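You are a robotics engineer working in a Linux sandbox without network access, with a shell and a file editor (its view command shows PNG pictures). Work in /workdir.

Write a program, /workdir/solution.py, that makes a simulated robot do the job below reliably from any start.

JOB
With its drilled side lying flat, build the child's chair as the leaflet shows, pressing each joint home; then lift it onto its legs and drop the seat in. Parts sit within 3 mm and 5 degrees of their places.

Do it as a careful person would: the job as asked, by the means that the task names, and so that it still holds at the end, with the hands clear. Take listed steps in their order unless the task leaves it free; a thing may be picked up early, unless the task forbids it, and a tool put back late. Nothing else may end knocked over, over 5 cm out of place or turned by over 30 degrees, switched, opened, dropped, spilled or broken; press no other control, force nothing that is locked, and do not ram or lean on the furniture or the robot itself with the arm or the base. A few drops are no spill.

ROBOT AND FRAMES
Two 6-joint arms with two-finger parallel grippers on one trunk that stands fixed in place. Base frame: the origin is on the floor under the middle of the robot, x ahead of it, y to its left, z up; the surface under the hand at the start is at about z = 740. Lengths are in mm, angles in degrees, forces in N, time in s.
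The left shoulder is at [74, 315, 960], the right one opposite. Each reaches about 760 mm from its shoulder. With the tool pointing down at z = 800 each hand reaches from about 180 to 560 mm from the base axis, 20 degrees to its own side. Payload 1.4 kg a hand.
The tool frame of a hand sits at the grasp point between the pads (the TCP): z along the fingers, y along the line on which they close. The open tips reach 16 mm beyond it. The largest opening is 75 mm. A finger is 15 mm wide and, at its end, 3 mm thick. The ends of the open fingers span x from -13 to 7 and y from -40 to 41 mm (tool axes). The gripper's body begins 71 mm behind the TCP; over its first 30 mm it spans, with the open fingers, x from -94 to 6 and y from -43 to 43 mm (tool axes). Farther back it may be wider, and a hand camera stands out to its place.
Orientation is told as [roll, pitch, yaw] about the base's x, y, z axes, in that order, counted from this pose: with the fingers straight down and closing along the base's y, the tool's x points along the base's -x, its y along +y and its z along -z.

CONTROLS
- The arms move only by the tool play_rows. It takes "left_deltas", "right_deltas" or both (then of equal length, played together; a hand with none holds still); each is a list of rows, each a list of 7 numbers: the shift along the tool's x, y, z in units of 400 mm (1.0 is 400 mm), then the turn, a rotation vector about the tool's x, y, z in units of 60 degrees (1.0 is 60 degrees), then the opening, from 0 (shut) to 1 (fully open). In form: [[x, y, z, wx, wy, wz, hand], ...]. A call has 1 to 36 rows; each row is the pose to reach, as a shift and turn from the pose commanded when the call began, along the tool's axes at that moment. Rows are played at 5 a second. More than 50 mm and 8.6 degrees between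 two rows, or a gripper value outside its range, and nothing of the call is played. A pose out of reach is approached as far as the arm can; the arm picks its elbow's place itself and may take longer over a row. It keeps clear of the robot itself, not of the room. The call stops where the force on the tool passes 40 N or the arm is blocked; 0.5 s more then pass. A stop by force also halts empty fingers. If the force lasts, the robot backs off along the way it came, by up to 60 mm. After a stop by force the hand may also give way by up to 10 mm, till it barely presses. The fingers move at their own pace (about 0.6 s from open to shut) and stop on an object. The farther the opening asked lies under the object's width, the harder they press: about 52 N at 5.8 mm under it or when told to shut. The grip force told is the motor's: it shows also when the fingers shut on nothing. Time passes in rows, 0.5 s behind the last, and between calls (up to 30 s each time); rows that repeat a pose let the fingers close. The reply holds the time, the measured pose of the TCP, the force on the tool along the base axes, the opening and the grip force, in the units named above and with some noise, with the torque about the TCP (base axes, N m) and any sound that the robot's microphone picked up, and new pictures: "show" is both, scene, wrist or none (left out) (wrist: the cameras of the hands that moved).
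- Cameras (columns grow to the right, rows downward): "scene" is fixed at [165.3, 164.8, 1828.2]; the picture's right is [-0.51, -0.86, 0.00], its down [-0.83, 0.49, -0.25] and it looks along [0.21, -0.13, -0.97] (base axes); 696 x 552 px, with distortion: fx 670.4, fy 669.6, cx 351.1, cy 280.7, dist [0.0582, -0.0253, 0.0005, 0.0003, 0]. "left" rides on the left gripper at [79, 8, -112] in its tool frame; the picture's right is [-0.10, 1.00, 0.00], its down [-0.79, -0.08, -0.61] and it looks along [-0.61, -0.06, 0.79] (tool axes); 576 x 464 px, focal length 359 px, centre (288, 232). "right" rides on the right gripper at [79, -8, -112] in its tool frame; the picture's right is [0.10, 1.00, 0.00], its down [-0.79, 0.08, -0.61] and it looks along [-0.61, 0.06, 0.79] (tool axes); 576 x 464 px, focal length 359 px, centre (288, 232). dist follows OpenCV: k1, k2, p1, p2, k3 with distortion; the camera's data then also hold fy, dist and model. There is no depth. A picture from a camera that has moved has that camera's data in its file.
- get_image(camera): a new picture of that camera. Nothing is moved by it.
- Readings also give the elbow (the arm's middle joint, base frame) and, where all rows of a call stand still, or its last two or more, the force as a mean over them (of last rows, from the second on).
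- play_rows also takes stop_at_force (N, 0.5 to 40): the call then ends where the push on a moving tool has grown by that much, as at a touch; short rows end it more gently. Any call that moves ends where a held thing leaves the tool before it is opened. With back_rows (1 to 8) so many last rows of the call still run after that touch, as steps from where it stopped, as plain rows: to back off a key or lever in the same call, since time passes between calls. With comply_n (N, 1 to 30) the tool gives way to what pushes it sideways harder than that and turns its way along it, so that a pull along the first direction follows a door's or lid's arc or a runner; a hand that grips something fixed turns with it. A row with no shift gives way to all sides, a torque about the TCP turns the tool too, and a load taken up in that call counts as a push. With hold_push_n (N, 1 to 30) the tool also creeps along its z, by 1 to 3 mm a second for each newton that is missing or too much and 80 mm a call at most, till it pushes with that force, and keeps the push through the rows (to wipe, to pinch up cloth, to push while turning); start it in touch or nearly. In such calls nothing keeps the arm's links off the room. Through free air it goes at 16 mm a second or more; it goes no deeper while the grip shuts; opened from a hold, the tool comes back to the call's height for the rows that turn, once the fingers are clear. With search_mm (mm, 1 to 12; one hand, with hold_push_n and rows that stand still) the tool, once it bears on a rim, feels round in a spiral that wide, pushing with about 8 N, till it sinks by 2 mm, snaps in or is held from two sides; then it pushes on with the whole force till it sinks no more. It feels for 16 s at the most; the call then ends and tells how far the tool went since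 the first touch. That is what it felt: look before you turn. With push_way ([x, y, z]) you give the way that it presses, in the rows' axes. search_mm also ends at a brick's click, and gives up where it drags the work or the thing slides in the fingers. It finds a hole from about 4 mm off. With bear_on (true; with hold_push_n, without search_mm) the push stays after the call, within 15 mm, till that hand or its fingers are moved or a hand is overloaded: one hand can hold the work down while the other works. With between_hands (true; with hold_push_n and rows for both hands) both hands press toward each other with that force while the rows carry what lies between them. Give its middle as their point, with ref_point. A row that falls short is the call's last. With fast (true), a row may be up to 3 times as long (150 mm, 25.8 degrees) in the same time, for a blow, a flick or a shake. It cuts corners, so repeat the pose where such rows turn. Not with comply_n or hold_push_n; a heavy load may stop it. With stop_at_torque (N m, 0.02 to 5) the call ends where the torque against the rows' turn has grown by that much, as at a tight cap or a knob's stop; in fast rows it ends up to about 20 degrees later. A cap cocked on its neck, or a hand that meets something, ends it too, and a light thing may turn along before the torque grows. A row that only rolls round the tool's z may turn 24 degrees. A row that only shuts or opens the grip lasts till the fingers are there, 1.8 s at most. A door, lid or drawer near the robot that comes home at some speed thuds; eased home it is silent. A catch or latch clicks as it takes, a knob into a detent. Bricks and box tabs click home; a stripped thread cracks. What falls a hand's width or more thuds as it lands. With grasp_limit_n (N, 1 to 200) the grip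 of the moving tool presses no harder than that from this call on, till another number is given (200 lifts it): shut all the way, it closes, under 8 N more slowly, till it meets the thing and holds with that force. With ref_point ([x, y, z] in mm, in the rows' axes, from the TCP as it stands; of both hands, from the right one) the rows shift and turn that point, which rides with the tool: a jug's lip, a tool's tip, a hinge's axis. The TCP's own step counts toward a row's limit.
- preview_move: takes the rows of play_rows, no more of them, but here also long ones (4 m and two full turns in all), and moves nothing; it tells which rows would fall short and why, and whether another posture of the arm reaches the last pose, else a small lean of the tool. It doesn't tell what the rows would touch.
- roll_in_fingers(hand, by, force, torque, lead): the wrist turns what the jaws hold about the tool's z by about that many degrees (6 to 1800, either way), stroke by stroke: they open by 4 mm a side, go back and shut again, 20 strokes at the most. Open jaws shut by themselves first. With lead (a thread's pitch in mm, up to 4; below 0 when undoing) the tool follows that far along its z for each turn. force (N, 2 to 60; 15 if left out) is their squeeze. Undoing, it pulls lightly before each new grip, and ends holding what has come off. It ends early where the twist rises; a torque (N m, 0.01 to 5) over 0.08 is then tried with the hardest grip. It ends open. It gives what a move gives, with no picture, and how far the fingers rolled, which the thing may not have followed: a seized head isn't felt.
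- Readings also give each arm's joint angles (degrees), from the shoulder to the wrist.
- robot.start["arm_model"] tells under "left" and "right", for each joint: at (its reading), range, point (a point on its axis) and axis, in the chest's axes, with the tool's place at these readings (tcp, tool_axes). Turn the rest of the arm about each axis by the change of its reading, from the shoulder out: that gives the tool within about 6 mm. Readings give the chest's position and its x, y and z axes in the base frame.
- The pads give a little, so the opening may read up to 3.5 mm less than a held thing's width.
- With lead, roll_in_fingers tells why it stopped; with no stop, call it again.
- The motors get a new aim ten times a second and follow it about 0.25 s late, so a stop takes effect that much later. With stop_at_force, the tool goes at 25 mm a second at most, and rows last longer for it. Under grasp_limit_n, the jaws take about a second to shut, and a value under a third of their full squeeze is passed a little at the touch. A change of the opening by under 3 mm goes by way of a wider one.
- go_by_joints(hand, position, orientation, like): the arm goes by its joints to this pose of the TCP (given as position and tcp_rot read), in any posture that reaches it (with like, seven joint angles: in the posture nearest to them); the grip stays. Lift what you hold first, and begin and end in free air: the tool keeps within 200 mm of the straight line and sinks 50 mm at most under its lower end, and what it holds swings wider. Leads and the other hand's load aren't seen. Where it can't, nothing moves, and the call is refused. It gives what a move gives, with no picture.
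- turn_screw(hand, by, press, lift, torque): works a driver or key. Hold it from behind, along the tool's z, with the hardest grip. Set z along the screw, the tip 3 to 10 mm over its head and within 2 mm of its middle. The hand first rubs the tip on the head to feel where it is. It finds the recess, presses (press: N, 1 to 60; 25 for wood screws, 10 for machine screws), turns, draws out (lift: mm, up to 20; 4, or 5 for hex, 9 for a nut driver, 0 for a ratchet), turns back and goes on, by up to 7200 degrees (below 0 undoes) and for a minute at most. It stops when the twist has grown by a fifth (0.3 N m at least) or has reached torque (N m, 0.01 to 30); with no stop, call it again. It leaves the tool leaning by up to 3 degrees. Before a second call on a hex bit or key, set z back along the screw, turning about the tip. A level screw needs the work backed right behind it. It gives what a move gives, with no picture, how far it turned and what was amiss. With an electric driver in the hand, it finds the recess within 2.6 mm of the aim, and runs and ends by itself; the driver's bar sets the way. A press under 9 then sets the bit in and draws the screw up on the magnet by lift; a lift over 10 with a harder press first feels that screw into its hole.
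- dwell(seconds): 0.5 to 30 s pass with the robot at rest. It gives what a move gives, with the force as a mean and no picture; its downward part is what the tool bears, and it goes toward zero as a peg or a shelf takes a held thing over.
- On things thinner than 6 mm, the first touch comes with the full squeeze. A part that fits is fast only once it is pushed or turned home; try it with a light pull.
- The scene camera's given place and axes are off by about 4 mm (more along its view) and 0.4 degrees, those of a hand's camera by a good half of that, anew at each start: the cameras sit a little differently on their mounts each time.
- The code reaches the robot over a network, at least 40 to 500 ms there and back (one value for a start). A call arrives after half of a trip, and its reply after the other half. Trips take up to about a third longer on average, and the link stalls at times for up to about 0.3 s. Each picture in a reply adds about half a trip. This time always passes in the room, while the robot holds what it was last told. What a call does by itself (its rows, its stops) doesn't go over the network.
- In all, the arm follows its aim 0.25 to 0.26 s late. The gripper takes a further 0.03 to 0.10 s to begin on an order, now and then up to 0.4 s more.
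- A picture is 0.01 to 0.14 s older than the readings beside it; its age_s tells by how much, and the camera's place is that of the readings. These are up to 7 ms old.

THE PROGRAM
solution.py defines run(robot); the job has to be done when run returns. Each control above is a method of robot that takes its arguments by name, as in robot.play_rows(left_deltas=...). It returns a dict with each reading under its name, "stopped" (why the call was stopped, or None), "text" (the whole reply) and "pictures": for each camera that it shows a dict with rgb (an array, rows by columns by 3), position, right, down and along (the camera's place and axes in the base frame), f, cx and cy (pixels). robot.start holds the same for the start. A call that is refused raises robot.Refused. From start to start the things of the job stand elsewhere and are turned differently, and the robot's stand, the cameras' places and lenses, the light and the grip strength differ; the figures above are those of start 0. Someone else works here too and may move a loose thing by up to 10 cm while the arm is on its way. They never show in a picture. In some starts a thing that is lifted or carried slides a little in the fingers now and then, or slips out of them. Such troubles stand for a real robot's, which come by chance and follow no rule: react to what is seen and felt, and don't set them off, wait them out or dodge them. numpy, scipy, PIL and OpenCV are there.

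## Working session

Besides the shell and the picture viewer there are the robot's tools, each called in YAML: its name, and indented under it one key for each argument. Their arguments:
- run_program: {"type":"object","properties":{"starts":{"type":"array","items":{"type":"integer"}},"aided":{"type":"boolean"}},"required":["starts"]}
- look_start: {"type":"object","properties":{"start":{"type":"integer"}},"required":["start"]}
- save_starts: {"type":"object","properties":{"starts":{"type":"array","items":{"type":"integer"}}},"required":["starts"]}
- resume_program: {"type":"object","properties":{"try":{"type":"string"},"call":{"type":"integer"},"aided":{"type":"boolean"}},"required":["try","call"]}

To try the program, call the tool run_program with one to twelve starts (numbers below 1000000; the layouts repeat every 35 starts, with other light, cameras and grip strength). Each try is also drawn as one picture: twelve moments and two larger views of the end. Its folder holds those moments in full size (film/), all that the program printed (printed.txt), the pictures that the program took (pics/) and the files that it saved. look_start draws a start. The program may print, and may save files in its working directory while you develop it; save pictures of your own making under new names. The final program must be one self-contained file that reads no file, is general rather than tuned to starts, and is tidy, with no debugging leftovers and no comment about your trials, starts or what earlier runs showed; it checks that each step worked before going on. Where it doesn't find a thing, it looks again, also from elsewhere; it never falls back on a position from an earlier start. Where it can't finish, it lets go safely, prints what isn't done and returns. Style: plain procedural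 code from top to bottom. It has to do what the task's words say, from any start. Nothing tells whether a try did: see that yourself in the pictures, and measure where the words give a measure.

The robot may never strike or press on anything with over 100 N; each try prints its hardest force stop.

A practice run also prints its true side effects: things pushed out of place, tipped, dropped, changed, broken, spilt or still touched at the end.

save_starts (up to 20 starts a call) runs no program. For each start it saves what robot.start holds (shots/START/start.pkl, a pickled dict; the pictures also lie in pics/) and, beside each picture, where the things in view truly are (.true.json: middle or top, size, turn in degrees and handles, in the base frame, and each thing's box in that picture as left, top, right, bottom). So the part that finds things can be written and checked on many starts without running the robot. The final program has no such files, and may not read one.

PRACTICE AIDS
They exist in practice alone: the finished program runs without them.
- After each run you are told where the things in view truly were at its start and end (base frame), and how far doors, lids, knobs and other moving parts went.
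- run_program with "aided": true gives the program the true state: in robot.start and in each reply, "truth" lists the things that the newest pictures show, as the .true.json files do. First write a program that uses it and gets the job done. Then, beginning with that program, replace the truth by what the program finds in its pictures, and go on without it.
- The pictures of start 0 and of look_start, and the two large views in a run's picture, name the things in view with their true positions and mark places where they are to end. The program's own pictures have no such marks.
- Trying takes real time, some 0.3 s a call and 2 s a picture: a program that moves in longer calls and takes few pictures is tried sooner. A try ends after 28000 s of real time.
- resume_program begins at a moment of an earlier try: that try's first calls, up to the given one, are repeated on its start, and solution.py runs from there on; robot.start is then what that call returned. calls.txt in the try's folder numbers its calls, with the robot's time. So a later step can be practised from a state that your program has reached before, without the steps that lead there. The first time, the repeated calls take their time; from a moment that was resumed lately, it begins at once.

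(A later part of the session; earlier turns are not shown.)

run_program:
  starts: [3010,3025,4,21,27]
  aided: true

```text
start 3010: the program ran to its end; ended at 47 s after 8 calls; force stops 0; side effects: none; picture: runs/035_start3010/film.png
truly, at the start (base frame, mm): left side frame middle [422.0, 3.0, 749.0], turned -87.0 degrees; chair dowel middle [449.0, 378.0, 765.0], turned -90.0 degrees; chair dowel middle [449.0, 346.0, 765.0], turned -90.0 degrees; chair dowel middle [449.0, 314.0, 765.0], turned -90.0 degrees; chair dowel middle [449.0, 282.0, 765.0], turned -90.0 degrees; chair dowel middle [494.0, 378.0, 765.0], turned -90.0 degrees; chair dowel middle [494.0, 346.0, 765.0], turned -90.0 degrees; chair dowel middle [494.0, 314.0, 765.0], turned -90.0 degrees; chair dowel middle [494.0, 282.0, 765.0], turned -90.0 degrees; chair dowel middle [539.0, 378.0, 765.0], turned -90.0 degrees; chair dowel middle [539.0, 346.0, 765.0], turned -90.0 degrees; chair dowel middle [539.0, 314.0, 765.0], turned -90.0 degrees; chair dowel middle [539.0, 282.0, 765.0], turned -90.0 degrees; drop-in seat middle [575.0, -280.0, 797.0], turned -90.0 degrees; pine seat rail middle [303.0, -159.0, 758.0], turned -93.0 degrees; pine seat rail middle [302.0, -206.0, 758.0], turned -87.0 degrees
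truly, at the end (base frame, mm): left side frame middle [422.0, 3.0, 749.0], turned -87.0 degrees; chair dowel middle [449.0, 378.0, 765.0], turned -90.0 degrees; chair dowel middle [449.0, 346.0, 765.0], turned -90.0 degrees; chair dowel middle [449.0, 314.0, 765.0], turned -90.0 degrees; chair dowel middle [449.0, 282.0, 765.0], turned -90.0 degrees; chair dowel middle [494.0, 378.0, 765.0], turned -90.0 degrees; chair dowel middle [494.0, 346.0, 765.0], turned -90.0 degrees; chair dowel middle [494.0, 314.0, 765.0], turned -90.0 degrees; chair dowel middle [494.0, 282.0, 765.0], turned -90.0 degrees; chair dowel middle [539.0, 378.0, 765.0], turned -90.0 degrees; chair dowel middle [539.0, 346.0, 765.0], turned -90.0 degrees; chair dowel middle [539.0, 314.0, 765.0], turned -90.0 degrees; chair dowel middle [539.0, 282.0, 765.0], turned -90.0 degrees; drop-in seat middle [575.0, -280.0, 797.0], turned -90.0 degrees; pine seat rail middle [303.0, -159.0, 758.0], turned -93.0 degrees; pine seat rail middle [302.0, -206.0, 758.0], turned -87.0 degrees

start 3025: the program ran to its end; ended at 42 s after 8 calls; force stops 0; side effects: none; picture: runs/035_start3025/film.png
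truly, at the start (base frame, mm): left side frame middle [519.0, -75.0, 749.0], turned -89.0 degrees; chair dowel middle [549.0, 278.0, 765.0], turned -90.0 degrees; chair dowel middle [549.0, 246.0, 765.0], turned -90.0 degrees; chair dowel middle [549.0, 214.0, 765.0], turned -90.0 degrees; chair dowel middle [549.0, 182.0, 765.0], turned -90.0 degrees; chair dowel middle [594.0, 278.0, 765.0], turned -90.0 degrees; chair dowel middle [594.0, 246.0, 765.0], turned -90.0 degrees; chair dowel middle [594.0, 214.0, 765.0], turned -90.0 degrees; chair dowel middle [594.0, 182.0, 765.0], turned -90.0 degrees; chair dowel middle [639.0, 278.0, 765.0], turned -90.0 degrees; chair dowel middle [639.0, 246.0, 765.0], turned -90.0 degrees; chair dowel middle [639.0, 214.0, 765.0], turned -90.0 degrees; chair dowel middle [639.0, 182.0, 765.0], turned -90.0 degrees; drop-in seat middle [675.0, -380.0, 797.0], turned -90.0 degrees; pine seat rail middle [424.0, -239.0, 758.0], turned -98.0 degrees; pine seat rail middle [434.0, -307.0, 758.0], turned -96.0 degrees
truly, at the end (base frame, mm): left side frame middle [519.0, -75.0, 749.0], turned -89.0 degrees; chair dowel middle [549.0, 278.0, 765.0], turned -90.0 degrees; chair dowel middle [549.0, 246.0, 765.0], turned -90.0 degrees; chair dowel middle [549.0, 214.0, 765.0], turned -90.0 degrees; chair dowel middle [549.0, 182.0, 765.0], turned -90.0 degrees; chair dowel middle [594.0, 278.0, 765.0], turned -90.0 degrees; chair dowel middle [594.0, 246.0, 765.0], turned -90.0 degrees; chair dowel middle [594.0, 214.0, 765.0], turned -90.0 degrees; chair dowel middle [594.0, 182.0, 765.0], turned -90.0 degrees; chair dowel middle [639.0, 278.0, 765.0], turned -90.0 degrees; chair dowel middle [639.0, 246.0, 765.0], turned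 -90.0 degrees; chair dowel middle [639.0, 214.0, 765.0], turned -90.0 degrees; chair dowel middle [639.0, 182.0, 765.0], turned -90.0 degrees; drop-in seat middle [675.0, -380.0, 797.0], turned -90.0 degrees; pine seat rail middle [424.0, -239.0, 758.0], turned -98.0 degrees; pine seat rail middle [434.0, -307.0, 758.0], turned -96.0 degrees

start 4: the program ran to its end; ended at 39 s after 8 calls; force stops 0; side effects: none; picture: runs/035_start4/film.png
truly, at the start (base frame, mm): left side frame middle [447.0, -108.0, 749.0], turned -93.0 degrees; chair dowel middle [499.0, 214.0, 765.0], turned -90.0 degrees; chair dowel middle [499.0, 182.0, 765.0], turned -90.0 degrees; chair dowel middle [544.0, 246.0, 765.0], turned -90.0 degrees; chair dowel middle [544.0, 214.0, 765.0], turned -90.0 degrees; chair dowel middle [544.0, 182.0, 765.0], turned -90.0 degrees; chair dowel middle [589.0, 278.0, 765.0], turned -90.0 degrees; chair dowel middle [589.0, 246.0, 765.0], turned -90.0 degrees; chair dowel middle [589.0, 214.0, 765.0], turned -90.0 degrees; chair dowel middle [589.0, 182.0, 765.0], turned -90.0 degrees; drop-in seat middle [625.0, -380.0, 797.0], turned -90.0 degrees; pine seat rail middle [369.0, -257.0, 758.0], turned -87.0 degrees; pine seat rail middle [376.0, -304.0, 758.0], turned -87.0 degrees; thin stretcher middle [370.0, -354.0, 749.0], turned -91.0 degrees; thin stretcher middle [368.0, -403.0, 749.0], turned -90.0 degrees; wide back rail middle [342.0, -441.0, 764.0], turned -89.0 degrees
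truly, at the end (base frame, mm): left side frame middle [447.0, -108.0, 749.0], turned -93.0 degrees; chair dowel middle [499.0, 278.0, 765.0], turned -90.0 degrees; chair dowel middle [499.0, 246.0, 765.0], turned -90.0 degrees; chair dowel middle [499.0, 214.0, 765.0], turned -90.0 degrees; chair dowel middle [499.0, 182.0, 765.0], turned -90.0 degrees; chair dowel middle [544.0, 278.0, 765.0], turned -90.0 degrees; chair dowel middle [544.0, 246.0, 765.0], turned -90.0 degrees; chair dowel middle [544.0, 214.0, 765.0], turned -90.0 degrees; chair dowel middle [544.0, 182.0, 765.0], turned -90.0 degrees; chair dowel middle [589.0, 278.0, 765.0], turned -90.0 degrees; chair dowel middle [589.0, 246.0, 765.0], turned -90.0 degrees; chair dowel middle [589.0, 214.0, 765.0], turned -90.0 degrees; chair dowel middle [589.0, 182.0, 765.0], turned -90.0 degrees; drop-in seat middle [625.0, -380.0, 797.0], turned -90.0 degrees; pine seat rail middle [369.0, -257.0, 758.0], turned -87.0 degrees; pine seat rail middle [376.0, -304.0, 758.0], turned -87.0 degrees

start 21: the program ran to its end; ended at 41 s after 8 calls; force stops 0; side effects: none; picture: runs/035_start21/film.png
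truly, at the start (base frame, mm): left side frame middle [405.0, 70.0, 749.0], turned -89.0 degrees; chair dowel middle [449.0, 428.0, 765.0], turned -90.0 degrees; chair dowel middle [449.0, 396.0, 765.0], turned -90.0 degrees; chair dowel middle [449.0, 364.0, 765.0], turned -90.0 degrees; chair dowel middle [449.0, 332.0, 765.0], turned -90.0 degrees; chair dowel middle [494.0, 428.0, 765.0], turned -90.0 degrees; chair dowel middle [494.0, 396.0, 765.0], turned -90.0 degrees; chair dowel middle [494.0, 364.0, 765.0], turned -90.0 degrees; chair dowel middle [494.0, 332.0, 765.0], turned -90.0 degrees; chair dowel middle [539.0, 428.0, 765.0], turned -90.0 degrees; chair dowel middle [539.0, 396.0, 765.0], turned -90.0 degrees; chair dowel middle [539.0, 364.0, 765.0], turned -90.0 degrees; chair dowel middle [539.0, 332.0, 765.0], turned -90.0 degrees; drop-in seat middle [575.0, -230.0, 797.0], turned -90.0 degrees; pine seat rail middle [313.0, -76.0, 758.0], turned -90.0 degrees; pine seat rail middle [276.0, -145.0, 758.0], turned -91.0 degrees
truly, at the end (base frame, mm): left side frame middle [405.0, 70.0, 749.0], turned -89.0 degrees; chair dowel middle [449.0, 428.0, 765.0], turned -90.0 degrees; chair dowel middle [449.0, 396.0, 765.0], turned -90.0 degrees; chair dowel middle [449.0, 364.0, 765.0], turned -90.0 degrees; chair dowel middle [449.0, 332.0, 765.0], turned -90.0 degrees; chair dowel middle [494.0, 428.0, 765.0], turned -90.0 degrees; chair dowel middle [494.0, 396.0, 765.0], turned -90.0 degrees; chair dowel middle [494.0, 364.0, 765.0], turned -90.0 degrees; chair dowel middle [494.0, 332.0, 765.0], turned -90.0 degrees; chair dowel middle [539.0, 428.0, 765.0], turned -90.0 degrees; chair dowel middle [539.0, 396.0, 765.0], turned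 -90.0 degrees; chair dowel middle [539.0, 364.0, 765.0], turned -90.0 degrees; chair dowel middle [539.0, 332.0, 765.0], turned -90.0 degrees; drop-in seat middle [575.0, -230.0, 797.0], turned -90.0 degrees; pine seat rail middle [313.0, -76.0, 758.0], turned -90.0 degrees; pine seat rail middle [276.0, -145.0, 758.0], turned -91.0 degrees

start 27: the program ran to its end; ended at 40 s after 8 calls; force stops 0; side effects: none; picture: runs/035_start27/film.png
truly, at the start (base frame, mm): left side frame middle [420.0, -55.0, 749.0], turned -93.0 degrees; chair dowel middle [449.0, 328.0, 765.0], turned -90.0 degrees; chair dowel middle [449.0, 296.0, 765.0], turned -90.0 degrees; chair dowel middle [449.0, 264.0, 765.0], turned -90.0 degrees; chair dowel middle [449.0, 232.0, 765.0], turned -90.0 degrees; chair dowel middle [494.0, 328.0, 765.0], turned -90.0 degrees; chair dowel middle [494.0, 296.0, 765.0], turned -90.0 degrees; chair dowel middle [494.0, 264.0, 765.0], turned -90.0 degrees; chair dowel middle [494.0, 232.0, 765.0], turned -90.0 degrees; chair dowel middle [539.0, 328.0, 765.0], turned -90.0 degrees; chair dowel middle [539.0, 296.0, 765.0], turned -90.0 degrees; chair dowel middle [539.0, 264.0, 765.0], turned -90.0 degrees; chair dowel middle [539.0, 232.0, 765.0], turned -90.0 degrees; drop-in seat middle [575.0, -330.0, 797.0], turned -90.0 degrees; pine seat rail middle [319.0, -204.0, 758.0], turned -89.0 degrees; pine seat rail middle [309.0, -252.0, 758.0], turned -87.0 degrees
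truly, at the end (base frame, mm): left side frame middle [420.0, -55.0, 749.0], turned -93.0 degrees; chair dowel middle [449.0, 328.0, 765.0], turned -90.0 degrees; chair dowel middle [449.0, 296.0, 765.0], turned -90.0 degrees; chair dowel middle [449.0, 264.0, 765.0], turned -90.0 degrees; chair dowel middle [449.0, 232.0, 765.0], turned -90.0 degrees; chair dowel middle [494.0, 328.0, 765.0], turned -90.0 degrees; chair dowel middle [494.0, 296.0, 765.0], turned -90.0 degrees; chair dowel middle [494.0, 264.0, 765.0], turned -90.0 degrees; chair dowel middle [494.0, 232.0, 765.0], turned -90.0 degrees; chair dowel middle [539.0, 328.0, 765.0], turned -90.0 degrees; chair dowel middle [539.0, 296.0, 765.0], turned -90.0 degrees; chair dowel middle [539.0, 264.0, 765.0], turned -90.0 degrees; chair dowel middle [539.0, 232.0, 765.0], turned -90.0 degrees; drop-in seat middle [575.0, -330.0, 797.0], turned -90.0 degrees; thin stretcher middle [280.0, -345.0, 749.0], turned -88.0 degrees; wide back rail middle [323.0, -406.0, 764.0], turned -94.0 degrees
```

```bash
cd /workdir && ls && ls dev runs | head -120 && wc -l src/*.py && cat dev/final.sh dev/mk.sh
```

```text
__pycache__
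dev
pics
runs
shots
solution.py
src
start0
v
dev:
a.py
all.sh
c1.py
calls.py
dims.py
e1.py
e10.py
e11.py
e12.py
e13.py
e14.py
e2.py
e3.py
e4.py
e5.py
e6.py
e7.py
e8.py
e9.py
eb.py
endall.sh
endsim.py
f1.py
f2.py
f2b.py
f3.py
f4.py
fake.py
final.sh
full.py
g1.py
h1.py
k0.py
kin.py
l1.py
l2.py
layouts.py
mk.sh
mont.py
obs0.pkl
obs1.pkl
obs2.pkl
off.py
pic.py
r1.py
r2.py
railerr.py
rr.py
sim.py
slides.py
sub.py
sum.sh
t1.py
t2.py
t3.py
t4.py
trace.py
vis0.py
wall.py

runs:
003_start0
004_start0
004_start5
005_start0
006_start0
007_start0
008_start0
009_start0
009_start11
009_start15
009_start16
009_start21
009_start24
009_start27
009_start3
009_start30
009_start31
009_start4
009_start8
010_start0
010_start21
010_start27
010_start31
011_start0
012_start0
013_start0
014_start0
015_start0
016_start0
017_start0
018_start0
019_start0
019_start16
019_start24
019_start5
020_start0
020_start12
020_start24
020_start7
021_start1
021_start16
021_start3
021_start32
022_start0
022_start16
022_start32
022_start7
023_start0
024_start37
024_start41
024_start43
024_start46
024_start48
024_start50
024_start52
024_start55
025_start36
025_start37
   140 src/a_geometry.py
   105 src/b_arm.py
   173 src/c_belief.py
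   282 src/d_vision.py
   156 src/d_zfind.py
   312 src/e_motion.py
   258 src/f_look.py
   409 src/g_handle.py
   611 src/h_build.py
   106 src/i_run.py
  2552 total
#!/bin/bash
cd /workdir; cat src/[a-y]_*.py | grep -v '#DEV' > /tmp/final.py && python3 - <<'F'
import re
s=open('/tmp/final.py').read().rstrip()+'\n'
open('/workdir/solution.py','w').write(s)
F
python3 -m py_compile solution.py && ! grep -n -E "note\(|checkpoint|truth|DEV" solution.py; wc solution.py
#!/bin/bash
# usage: mk.sh experiment.py
cd /workdir; (echo 'import os; os.environ["OMP_NUM_THREADS"]=os.environ["OPENBLAS_NUM_THREADS"]="1"'; cat src/[a-y]_*.py dev/trace.py dev/$1; cat <<'F'

def run(robot):
    import traceback
    t0=_time.time()
    try: main(Logged(robot))
    except Exception: note(traceback.format_exc()); print(traceback.format_exc()[-500:])
    finally:
        import resource; note('wall',_time.time()-t0,'cpu',_time.process_time(),'rss',resource.getrusage(resource.RUSAGE_SELF).ru_maxrss//1024); checkpoint('end'); _pk.dump((robot.start,DEV['log']),open('log.pkl','wb'))
F
) > solution.py; python3 -m py_compile solution.py
```

```bash
cd /workdir && cat src/f_look.py
```

```text
# ---------------------------------------------------------------- looking around

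JOB = {"setbacks": 0}
SURVEY = (((15, -8, 98, 78, 0, 0), (-30, -20, 112, 80, 0, 0)), ((-20, -15, 105, 80, 0, 0), (-3, -20, 112, 80, 0, 0)),
          ((-50, 0, 90, 75, 0, 0), (-20, 12, 80, 80, 0, 70)), ((-35, 12, 80, 80, 0, 70), (-25, 12, 80, 80, 0, -70)),
          ((-15, 12, 80, 80, 0, -70), (20, -15, 105, 80, 0, 0)), ((60, -25, 85, 70, 0, 0), (45, 5, 85, 75, 0, 0)),
          ((100, -25, 85, 70, 0, 0), (-100, -25, 85, 70, 0, 0)), ((0, -40, 100, 80, 0, 0), (0, -40, 100, 80, 0, 0)))


def picture(robot, camera):
    return make_view(camera, robot.get_image(camera=camera)["pictures"][camera])


def view_in(reply, camera):
    return make_view(camera, reply["pictures"][camera])


def viewpoint(hand, points, distance, way):
    """Joint readings from which a hand's camera sees the points unhindered, looking about along way."""
    target, around, load = np.mean(points, axis=0), obstacles(hand), cargo(hand)
    shapes = [(where(n), THINGS[n]["solids"]) for n in bodies()] + present_arm(PARTNER[hand])
    for count, stretch, margin in ((700, 1.45, 55), (1500, 1.6, 42), (3000, 1.7, 30)):
        options = []
        for _ in range(count):
            yaw, lean, roll = RANDOM.uniform((-70, -25, -110), (70, 80, 110)) * DEG
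            T, far = tool_pose((0, 0, 0), bearing(hand, target) + yaw, lean, roll), distance * RANDOM.uniform(0.95, stretch) ** 2
            sight = T[:3, :3] @ rot(0, RANDOM.uniform(-1, 1) * (55 - margin) * DEG) @ (-0.34, 0, 0.94)
            T[:3, 3] = target - far * sight - T[:3, :3] @ THINGS[hand + " camera"]["T"][:3, 3]
            q = inverse(hand, T)
            if leeway(q) > 6 * DEG:
                cost = np.linalg.norm(sight - way) + np.log(far) + 0.08 * np.abs(q - ARMS[hand]["q"]).sum()
                options.append((cost, T, target - far * sight))
        for _, T, eye in sorted(options, key=lambda option: option[0]):
            q = joints_for(hand, T)
            if clearance(hand, q, around, margin, load) >= margin and (cast(shapes, eye, points - eye)[0] > 0.93).mean() > 0.6:
                return q
    return None


def downward(yaw, dip):
    return np.array([np.cos(yaw) * np.cos(dip), np.sin(yaw) * np.cos(dip), -np.sin(dip)])


def look_at(robot, hand, points, distance, swerve=0.0, dip=55 * DEG):
    """Takes a hand's camera to where it sees the points. Gives the view, or None."""
    points = np.atleast_2d(points)
    q = viewpoint(hand, points, distance, downward(bearing(hand, points[0]) + swerve, dip))
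    return None if q is None else view_in(travel(robot, hand, q, "wrist"), hand)


def discover(views, name, solids, rests, turn, allowed):
    """Enters a thing where the views show it, unless it is known already."""
    if name not in bodies():
        put(name, np.eye(4), np.zeros(6), solids=solids)
        T = best_fit(views, name, rests, turn, allowed)
        if T is None:
            THINGS[name]["lost"] = True
        else:
            put(name, T, lying(6, 1.5))
    return name in bodies()


def convex(mask):
    image = np.zeros(mask.shape, np.uint8)
    cv2.fillConvexPoly(image, cv2.convexHull(cv2.findNonZero(mask.astype(np.uint8))), 1)
    return image > 0


def calibrate(replies):
    """Learns from the wrist pictures of earlier replies, beginning with those that show the most."""
    shots = []
    for reply, hand in itertools.product(replies, SIDE):
        take_readings(reply)
        view = view_in(reply, hand)
        if THINGS[hand + " camera"].get("sighted", 0) < 3:
            THINGS[hand + " camera"]["sighted"] = THINGS[hand + " camera"].get("sighted", 0) + sight_fingers(view)
        shots.append((outline(view, parts_known())["weight"].sum(), reply, view))
    for _, reply, view in sorted(shots, key=lambda shot: -shot[0]):
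        take_readings(reply)
        track(view)
    take_readings(replies[-1])
    return [view for _, _, view in shots]


def plug_marks(views, name):
    """How pale a frame is at its holes: plugs show on the side that has none."""
    pale = []
    for view in views:
        seen, pixels = in_picture(view, apply(inv(view["T"]) @ where(name), np.c_[HOLES, np.full(6, 9)][None]))
        pale.extend(sample(view["kinds"], pixels)[seen & (sample(view["hidden"].astype(np.uint8), pixels) == 0), PALE])
    return np.mean(pale)


def enter_dowels(views):
    """The tray is nearly square: its dowels tell which way it lies."""
    def wood(T):
        masks = [silhouette(view, [(T @ shift(x, y, 25), DOWEL) for x, y in SOCKETS]) & ~view["hidden"] for view in views]
        return sum((view["kinds"][..., 3] * mask).sum() for view, mask in zip(views, masks)) / sum(m.sum() for m in masks)

    note('tray', [wood(where("tray") @ S) for S in turns(4)[:2]])  #DEV
    put("tray", max((where("tray") @ S for S in turns(4)[:2]), key=wood), lying(3, 1))
    for k, (x, y) in enumerate(SOCKETS):
        put(f"dowel {k}", shift(x, y, 25), spread(0.3, 0.5), "tray", DOWEL)


def enter_room(mat):
    """Notes the table's near edge and fences off the wall behind it and all beyond the parts that is not bare mat."""
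    parts = grown(footprint([(where(n), THINGS[n]["solids"]) for n in parts_known()]), 22)
    free = ~grown(~grown(mat | parts, 8), 8)
    JOB["table"], JOB["edge"] = convex(mat), GRID[np.argmax(mat.sum(1) > 40), 0, 0]
    first = np.searchsorted(GRID[:, 0, 0], JOB["edge"] + 150)
    ends = GRID[first + np.argmin(np.vstack([free[first:-1], np.zeros(free.shape[1], bool)]), axis=0), 0, 0]
    strips = [(ends[k:k + 10].min(), GRID[0, k, 1]) for k in range(0, len(ends), 10) if ends[k:k + 10].min() > JOB["edge"] + 160]
    runs = [np.array(list(run)).T for _, run in itertools.groupby(strips, lambda strip: (strip[0] // 30, strip[1] // 140))]
    wall = GRID[mat.sum(1) > 40, 0, 0][-1] - 10
    fence = [box((wall, wall + 300), 1200, (TABLE, 2000))]
    fence += [box((x.min(), wall), (y[0], y[-1] + 20), (TABLE, 1000)) for x, y in runs if x.min() < wall - 10]
    used, foreign = GRID[0, parts.any(0), 1], GRID[0, ~free[first - 40:first + 80].all(0), 1]
    fence += [box((JOB["edge"], wall), y, (TABLE, TABLE + 70))
              for y in ((-900, max(foreign[foreign < used[0]], default=-760)), (min(foreign[foreign > used[-1]], default=660), 900))]
    put("room", np.eye(4), np.zeros(6), solids=fence)
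    note('edge', JOB['edge'], [tuple(s['corners'][0, :2].astype(int).tolist()) for s in fence], fence[-2]['corners'][-1, 1])  #DEV


def digest(start, replies):
    """Finds all parts, and the errors of the arms, from the pictures of the survey."""
    views = [merged_scene([start] + replies)]
    for _ in range(2):
        table = convex(mat_map(views))
        for name, solids, height in (("seat", SEAT, 69), ("lower", FRAME, 9), ("upper", FRAME, 9)):
            discover(views, name, solids, [S @ shift(0, 0, TABLE + height) for S in turns(8)], np.pi / 4, table)
        if not parts_known():
            raise Mishap("no part of the chair is in sight")
        track(views[0])
        del views[1:]
        views += calibrate(replies)
        if len(parts_known()) == 3:
            break
    table = convex(mat_map(views))
    discover([v for v in views if v["camera"] != "right"], "tray", TRAY, [shift(0, 0, TABLE)], np.pi / 2, table)
    for k in (4, 5, 0, 1, 2, 3):
        rest = pose(rot(1, np.pi / 2), (0, 0, TABLE + RAIL_WIDTHS[k] / 2))
        discover([v for v in views if v["camera"] != "left"], f"rail {k}", RAILS[RAIL_WIDTHS[k]], [rest], np.pi, table)
    return views


def survey(robot):
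    """Looks at the table from several sides, and from further ones if something is missing."""
    begin_belief(robot.start)
    for offset in (0, 12, -12):
        replies = []
        for joints in SURVEY:
            rows = {hand: list(rows_along(hand, [ARMS[hand]["aim"], (q + offset * np.eye(6)[0]) * DEG], 44))
                    for hand, q in zip(SIDE, joints)}
            replies.append(play(robot, {hand: aims + aims[-1:] * SETTLING_ROWS for hand, aims in rows.items()}, "both"))
        _pk.dump((robot.start, replies), open('survey.pkl', 'wb'))  #DEV
        views = digest(robot.start, replies)
        missing = [name for name, thing in THINGS.items() if thing["lost"]]
        if not missing:
            break
    else:
        raise Mishap("not found: " + ", ".join(missing))
    conclude(views)


def conclude(views):
    note('plugs', plug_marks(views, "lower"), plug_marks(views, "upper"))  #DEV
    if plug_marks(views, "lower") > plug_marks(views, "upper"):
        THINGS["lower"], THINGS["upper"] = THINGS["upper"], THINGS["lower"]
    for k in range(6):
        relabel(f"rail {k}", pose(rot(0, np.pi * (where(f"rail {k}")[0, 2] > 0))))
    enter_dowels([view for view in views if view["camera"] == "left"])
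    enter_room(mat_map(views))
    put("seat stand", where("seat"), np.zeros(6), solids=SEAT_STAND)


def sees(view, name):
    """Whether a view shows a thing, a part fixed to it or the holder of a dowel about where it is expected."""
    shares = track(view)
    if is_dowel(name) and shares.get(THINGS[name]["parent"], 0) >= 0.5:
        return True
    return shares.get(name, max((share for part, share in shares.items() if rides_on(part, name)), default=0)) >= 0.5


def look_from_above(robot, point, distance, swerve=0.0):
    """A view of a point from the nearer hand that can have one."""
    for hand in sorted(SIDE, key=lambda hand: np.linalg.norm(point - shoulder(hand))):
        park(robot, PARTNER[hand])
        view = look_at(robot, hand, point + 20 * UP, distance, swerve, 65 * DEG)
        if view:
            return view
    return picture(robot, "scene")


def ways_to_lie(name):
    """The poses in which a thing may rest, how far it may be turned from these, and its symmetries."""
    solids = THINGS[name]["solids"]
    if solids is DOWEL or name.startswith("rail"):
        rests = [pose(rot(1, np.pi / 2)) @ S for S in turns(4)[:2]] if name.startswith("rail") else [pose(rot(1, np.pi / 2)), np.eye(4)]
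        return ([shift(0, 0, TABLE - apply(T, solids[0]["corners"])[:, 2].min()) @ T for T in rests], np.pi,
                [S @ pose(rot(0, flip)) for S in turns(4 if solids is RAILS[18] else 1) for flip in (0, np.pi)])
    if solids is TRAY:
        return [shift(0, 0, TABLE)], np.pi / 2, turns(4)
    return [S @ shift(0, 0, TABLE + (69 if solids is SEAT else 9)) for S in turns(8)], np.pi / 4, turns(1)


def find_again(robot, name, scene):
    """Looks for a loose thing, first about where it was, then all over the table and on top of other things."""
    last, (rests, turn, symmetries) = where(name), ways_to_lie(name)
    views, allowed = [scene], grown(JOB["table"], 20)
    for radius, swerve in ((160, 0), (300, 0.8), (1500, -0.8)):
        views.append(look_from_above(robot, last[:3, 3], 300, swerve))
        track(views[-1])
        tilt = (radius > 160 or JOB["setbacks"] > 2) and not is_dowel(name) and name not in ("lower", "tray")
        T = best_fit(views, name, rests, turn, allowed & (np.linalg.norm(GRID - last[:2, 3], axis=2) < radius), tilt)
        if T is not None:
            put(name, min((T @ S for S in symmetries), key=lambda T: apart(T, last)[1]), spread(4, 3) if tilt else lying(4, 2))
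            found = sees(look_from_above(robot, T[:3, 3], 230, -swerve), name)
            note('found again', name, found, last[:3, 3], where(name)[:3, 3], truth(name))  #DEV
            if found:
                return
            allowed &= np.linalg.norm(GRID - T[:2, 3], axis=2) > 15
            THINGS[name]["lost"] = True


def find_chair(robot, scene):
    """Looks for the built chair. One that has fallen from a height, or is not found as it was, may lie on any side."""
    views, rests = [scene], ways_to_fall(where("lower"))
    fallen = apart(rests[0], where("lower"))[0] > 100
    for swerve, count in ((0, 0), (0.8, 1), (-0.8, None)):
        fits = [best_slide(views, rests[0], 160)] + [best_slide(views, rest, 300) for rest in rests[:None if fallen else count]]
        put("lower", max(fits, key=lambda fit: fit[0])[1], lying(5, 2))
        views.append(look_from_above(robot, apply(where("lower"), (0, 0, 119)), 300, swerve))
        THINGS["lower"]["lost"] = not sees(views[-1], "lower")
        note('found again', THINGS["lower"]["lost"], [int(fit[0]) for fit in fits], truth("lower"))  #DEV
        if not THINGS["lower"]["lost"]:
            return
    raise Mishap("the chair is not found")


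def review(robot):
    """Looks over the table with the arms out of the way, and finds what is no longer where it was."""
    for hand in SIDE:
        park(robot, hand)
    loose = [name for name in parts_known() if THINGS[name]["parent"] is None]
    for name in loose:
        loosen(name, lying(3, 1))
    scene = picture(robot, "scene")
    shares = track(scene)
    for name in loose:
        THINGS[name]["lost"] = THINGS[name]["suspect"] or shares.get(name, 1) < 0.5
    for name in sorted((name for name in THINGS if THINGS[name]["lost"]), key=lambda name: -THINGS[name]["solids"][0]["radius"]):
        if name == THINGS["upper"]["parent"]:
            find_chair(robot, scene)
        else:
            find_again(robot, name, scene)
```

```bash
cd /workdir && cat src/d_zfind.py
```

```text
# ---------------------------------------------------------------- finding things

GRID = np.stack(np.meshgrid(np.arange(100, 1000, 2.0), np.arange(-760, 660, 2.0), indexing="ij"), -1)


def silhouette(view, shapes):
    """Which pixels of a view the shapes cover."""
    image = np.zeros(view["rgb"].shape[:2], np.uint8)
    back = inv(view["T"])
    for T, solids in shapes:
        for s in solids:
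            X = apply(back @ T, s["corners"])
            if (np.abs(X[:, :2]).max(1) > 1.1 * X[:, 2]).any():
                X = apply(back @ T, s["points"])
                X = X[np.abs(X[:, :2]).max(1) < 1.1 * X[:, 2]]
            if len(X):
                cv2.fillConvexPoly(image, cv2.convexHull(np.round(project(view, X) * 16).astype(np.int32)), 1, shift=4)
    return image


def grown(mask, cells):
    return cv2.dilate(mask.astype(np.uint8), np.ones((2 * cells + 1,) * 2)) > 0


def evidence(view, name, colour):
    """For each pixel: above 0 if it has this colour and no other thing explains it, below 0 on bare mat."""
    others = [(where(n), [s for s in THINGS[n]["solids"] if s["colour"] != OTHER and min(s["colour"], PALE) == colour])
              for n in bodies() if not rides_on(n, name)]
    bare = cv2.erode(1 - view["kinds"][..., 0], np.ones((3, 3)))
    return -2 * bare + view["kinds"][..., colour] * ~grown(silhouette(view, others), 2)


def slice_at(view, layer, height):
    """A picture layer carried onto a level plane, and where the view sees that plane."""
    seen, pixels = in_picture(view, apply(inv(view["T"]), np.dstack([GRID, np.full(GRID.shape[:2], height)])))
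    return sample(layer, pixels), seen & (sample(view["hidden"].astype(np.uint8), pixels) == 0)


def footprint(shapes, size=GRID.shape[:2], origin=GRID[0, 0]):
    """The shapes from above, drawn on a grid of 2 mm."""
    image = np.zeros(size, np.uint8)
    for T, solids in shapes:
        for s in solids:
            cells = (apply(T, s["corners"])[:, 1::-1] - origin[::-1]) / 2
            cv2.fillConvexPoly(image, cv2.convexHull(np.round(cells * 16).astype(np.int32)), 1, shift=4)
    return image > 0


def likely_poses(views, parts, rest, turn, allowed):
    """Scores and poses at which a thing may lie that rests in the pose rest, turned by up to turn."""
    corners = apply(rest, np.vstack([s["corners"] for solids, _ in parts for s in solids]))
    maps = []
    for _, layers in parts:
        values, seen = zip(*(slice_at(view, layer, corners[:, 2].max() - 3) for view, layer in zip(views, layers)))
        maps.append(((np.array(values) * seen).sum(0) / np.maximum(np.sum(seen, axis=0), 1)).astype(np.float32))
    half = int(np.linalg.norm(corners[:, :2], axis=1).max() / 2) + 6
    best, best_yaw = np.zeros(GRID.shape[:2], np.float32), np.zeros(GRID.shape[:2])
    for yaw in np.arange(0, turn, max(3 * DEG, 3 / half)):
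        score = 0
        for (solids, _), values in zip(parts, maps):
            body = footprint([(pose(rot(2, yaw)) @ rest, solids)], (2 * half + 1,) * 2, np.full(2, -2.0 * half))
            rim = grown(body, 4) & ~body
            kernel = (body / body.sum() - 0.4 * rim / rim.sum()) / len(parts)
            score = score + cv2.filter2D(values, -1, kernel.astype(np.float32)) * allowed
        best_yaw[score > best] = yaw
        best = np.maximum(best, score)
    poses, least = [], max(0.3, 0.7 * best.max())
    while best.max() > least and len(poses) < 5:
        cell = np.unravel_index(best.argmax(), best.shape)
        poses.append((best[cell], pose(rot(2, best_yaw[cell]), (*GRID[cell], 0)) @ rest))
        best[np.linalg.norm(GRID - GRID[cell], axis=2) < 30] = 0
        best[footprint([(poses[-1][1], solids) for solids, _ in parts])] = 0
    return poses


def covered(views, parts, T):
    """The evidence that a thing covers in the views, and how many pixels that is."""
    total = np.zeros(2)
    for solids, layers in parts:
        for view, layer in zip(views, layers):
            mask = silhouette(view, [(T, solids)]) & ~view["hidden"]
            total += np.array([cv2.mean(layer, mask)[0], 1]) * cv2.countNonZero(mask)
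    return total


def best_fit(views, name, rests, turn, allowed, tilt=0):
    """The pose, out of those that the rests give, in which a thing explains the views best, or None."""
    solids = [s for s in THINGS[name]["solids"] if s["colour"] != OTHER][:1 if name == "tray" else 4]
    parts = [([s for s in solids if min(s["colour"], PALE) == colour], [evidence(view, name, colour) for view in views])
             for colour in {min(s["colour"], PALE) for s in solids}]
    size = max(s["radius"] for s in solids)
    fits = []
    for rest in rests:
        for promise, T in likely_poses(views, parts, rest, turn, allowed):
            score = covered(views, parts, T)
            for step in np.geomspace(10, 1, 250 if tilt else 120):
                v = RANDOM.normal(size=6) * (1, 1, tilt, tilt / size, tilt / size, 1 / size) * step * RANDOM.integers(0, 2, 6)
                other = pose(twist(v)[:3, :3] @ T[:3, :3], T[:3, 3] + v[:3])
                score, T = max((score, T), (covered(views, parts, other), other), key=lambda pair: pair[0][0])
            note('    cand', name, T[:3, 3], heading(T) / DEG, promise, score[0], score[0] / (score[1] + 1))  #DEV
            if score[0] > (0.3, 0.6)[len(solids) > 1] * score[1] + 10:
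                fits.append((promise * score[0] ** 2 / score[1], T))
    return max(fits, key=lambda fit: fit[0])[1] if fits else None


def ways_to_fall(T):
    """The poses in which the chair may come to rest on the table from the pose T, the least turned first."""
    middle, rests = apply(T, (0, 0, 119)), []
    for axis, quarters, height in ((0, 0, 128), (0, 2, 128), (1, -1, 200), (0, 1, 110), (0, -1, 110)):
        M = T[:3, :3] @ rot(axis, -quarters * np.pi / 2)
        R = rot(2, np.arctan2(M[1, 0] - M[0, 1], M[0, 0] + M[1, 1])) @ rot(axis, quarters * np.pi / 2)
        rests += [shift(*middle[:2], TABLE + height) @ S @ pose(R) @ shift(0, 0, -119) for S in turns(3)]
    return sorted(rests, key=lambda rest: apart(rest, T)[1])


def best_slide(views, T, reach):
    """The score and the pose with which the chair, slid and turned on the table from T, explains the views best."""
    pivot, shapes, layers = apply(T, (0, 0, 119)), [(T @ S, solids) for S, solids in cargo("lower") if solids is not DOWEL], []
    for view, colour in itertools.product(views, (DARK, PALE)):
        marks = np.vstack([apply(S, 0.15 * s["middle"] + 0.85 * s["points"][::9]) for S, solids in shapes for s in solids if s["colour"] == colour])
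        rays = marks - view["T"][:3, 3]
        shown = (1 - cast(shapes, view["T"][:3, 3], rays)[0]) * np.linalg.norm(rays, axis=1) < 20
        layers.append((view, marks[shown] - pivot, evidence(view, "lower", colour)))
    best = np.zeros((1, 3))
    for width, count in ((1, 20000), (0.1, 100), (0.03, 100)):
        moves = np.repeat(best, count, axis=0)
        moves += RANDOM.uniform(-width, width, moves.shape) * (reach, reach, reach / 250)
        turnings, score = Rotation.from_rotvec(moves * UP).as_matrix(), 0
        for view, points, layer in layers:
            moved = np.einsum("nij,mj->nmi", turnings, points) + (pivot + moves * (1 - UP))[:, None]
            seen, pixels = in_picture(view, apply(inv(view["T"]), moved))
            score += (sample(layer * ~view["hidden"], pixels) * seen).sum(1)
        best = moves[np.argsort(-score)[:30]]
    return score.max(), pose(rot(2, best[0, 2]), pivot + best[0] * (1 - UP)) @ shift(*-pivot) @ T


def merged_scene(replies):
    """One scene view out of those of several replies, with the arms left out where possible."""
    rgb = weight = 0
    for reply in replies:
        take_readings(reply)
        view = make_view("scene", reply["pictures"]["scene"])
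        shown = ~view["hidden"][..., None] + np.float32(1e-4)
        rgb, weight = rgb + shown * view["rgb"], weight + shown
    return dict(view, hidden=weight[..., 0] < 1, **sorted_pixels("scene", rgb / weight))


def mat_map(views):
    """Where any of the views shows the bare mat."""
    mat = np.zeros(GRID.shape[:2], bool)
    for view in views:
        values, seen = slice_at(view, view["green"].astype(np.float32), TABLE)
        mat |= ~grown(~(seen & (values > 0.5)), 2)
    return grown(mat, 2)
```

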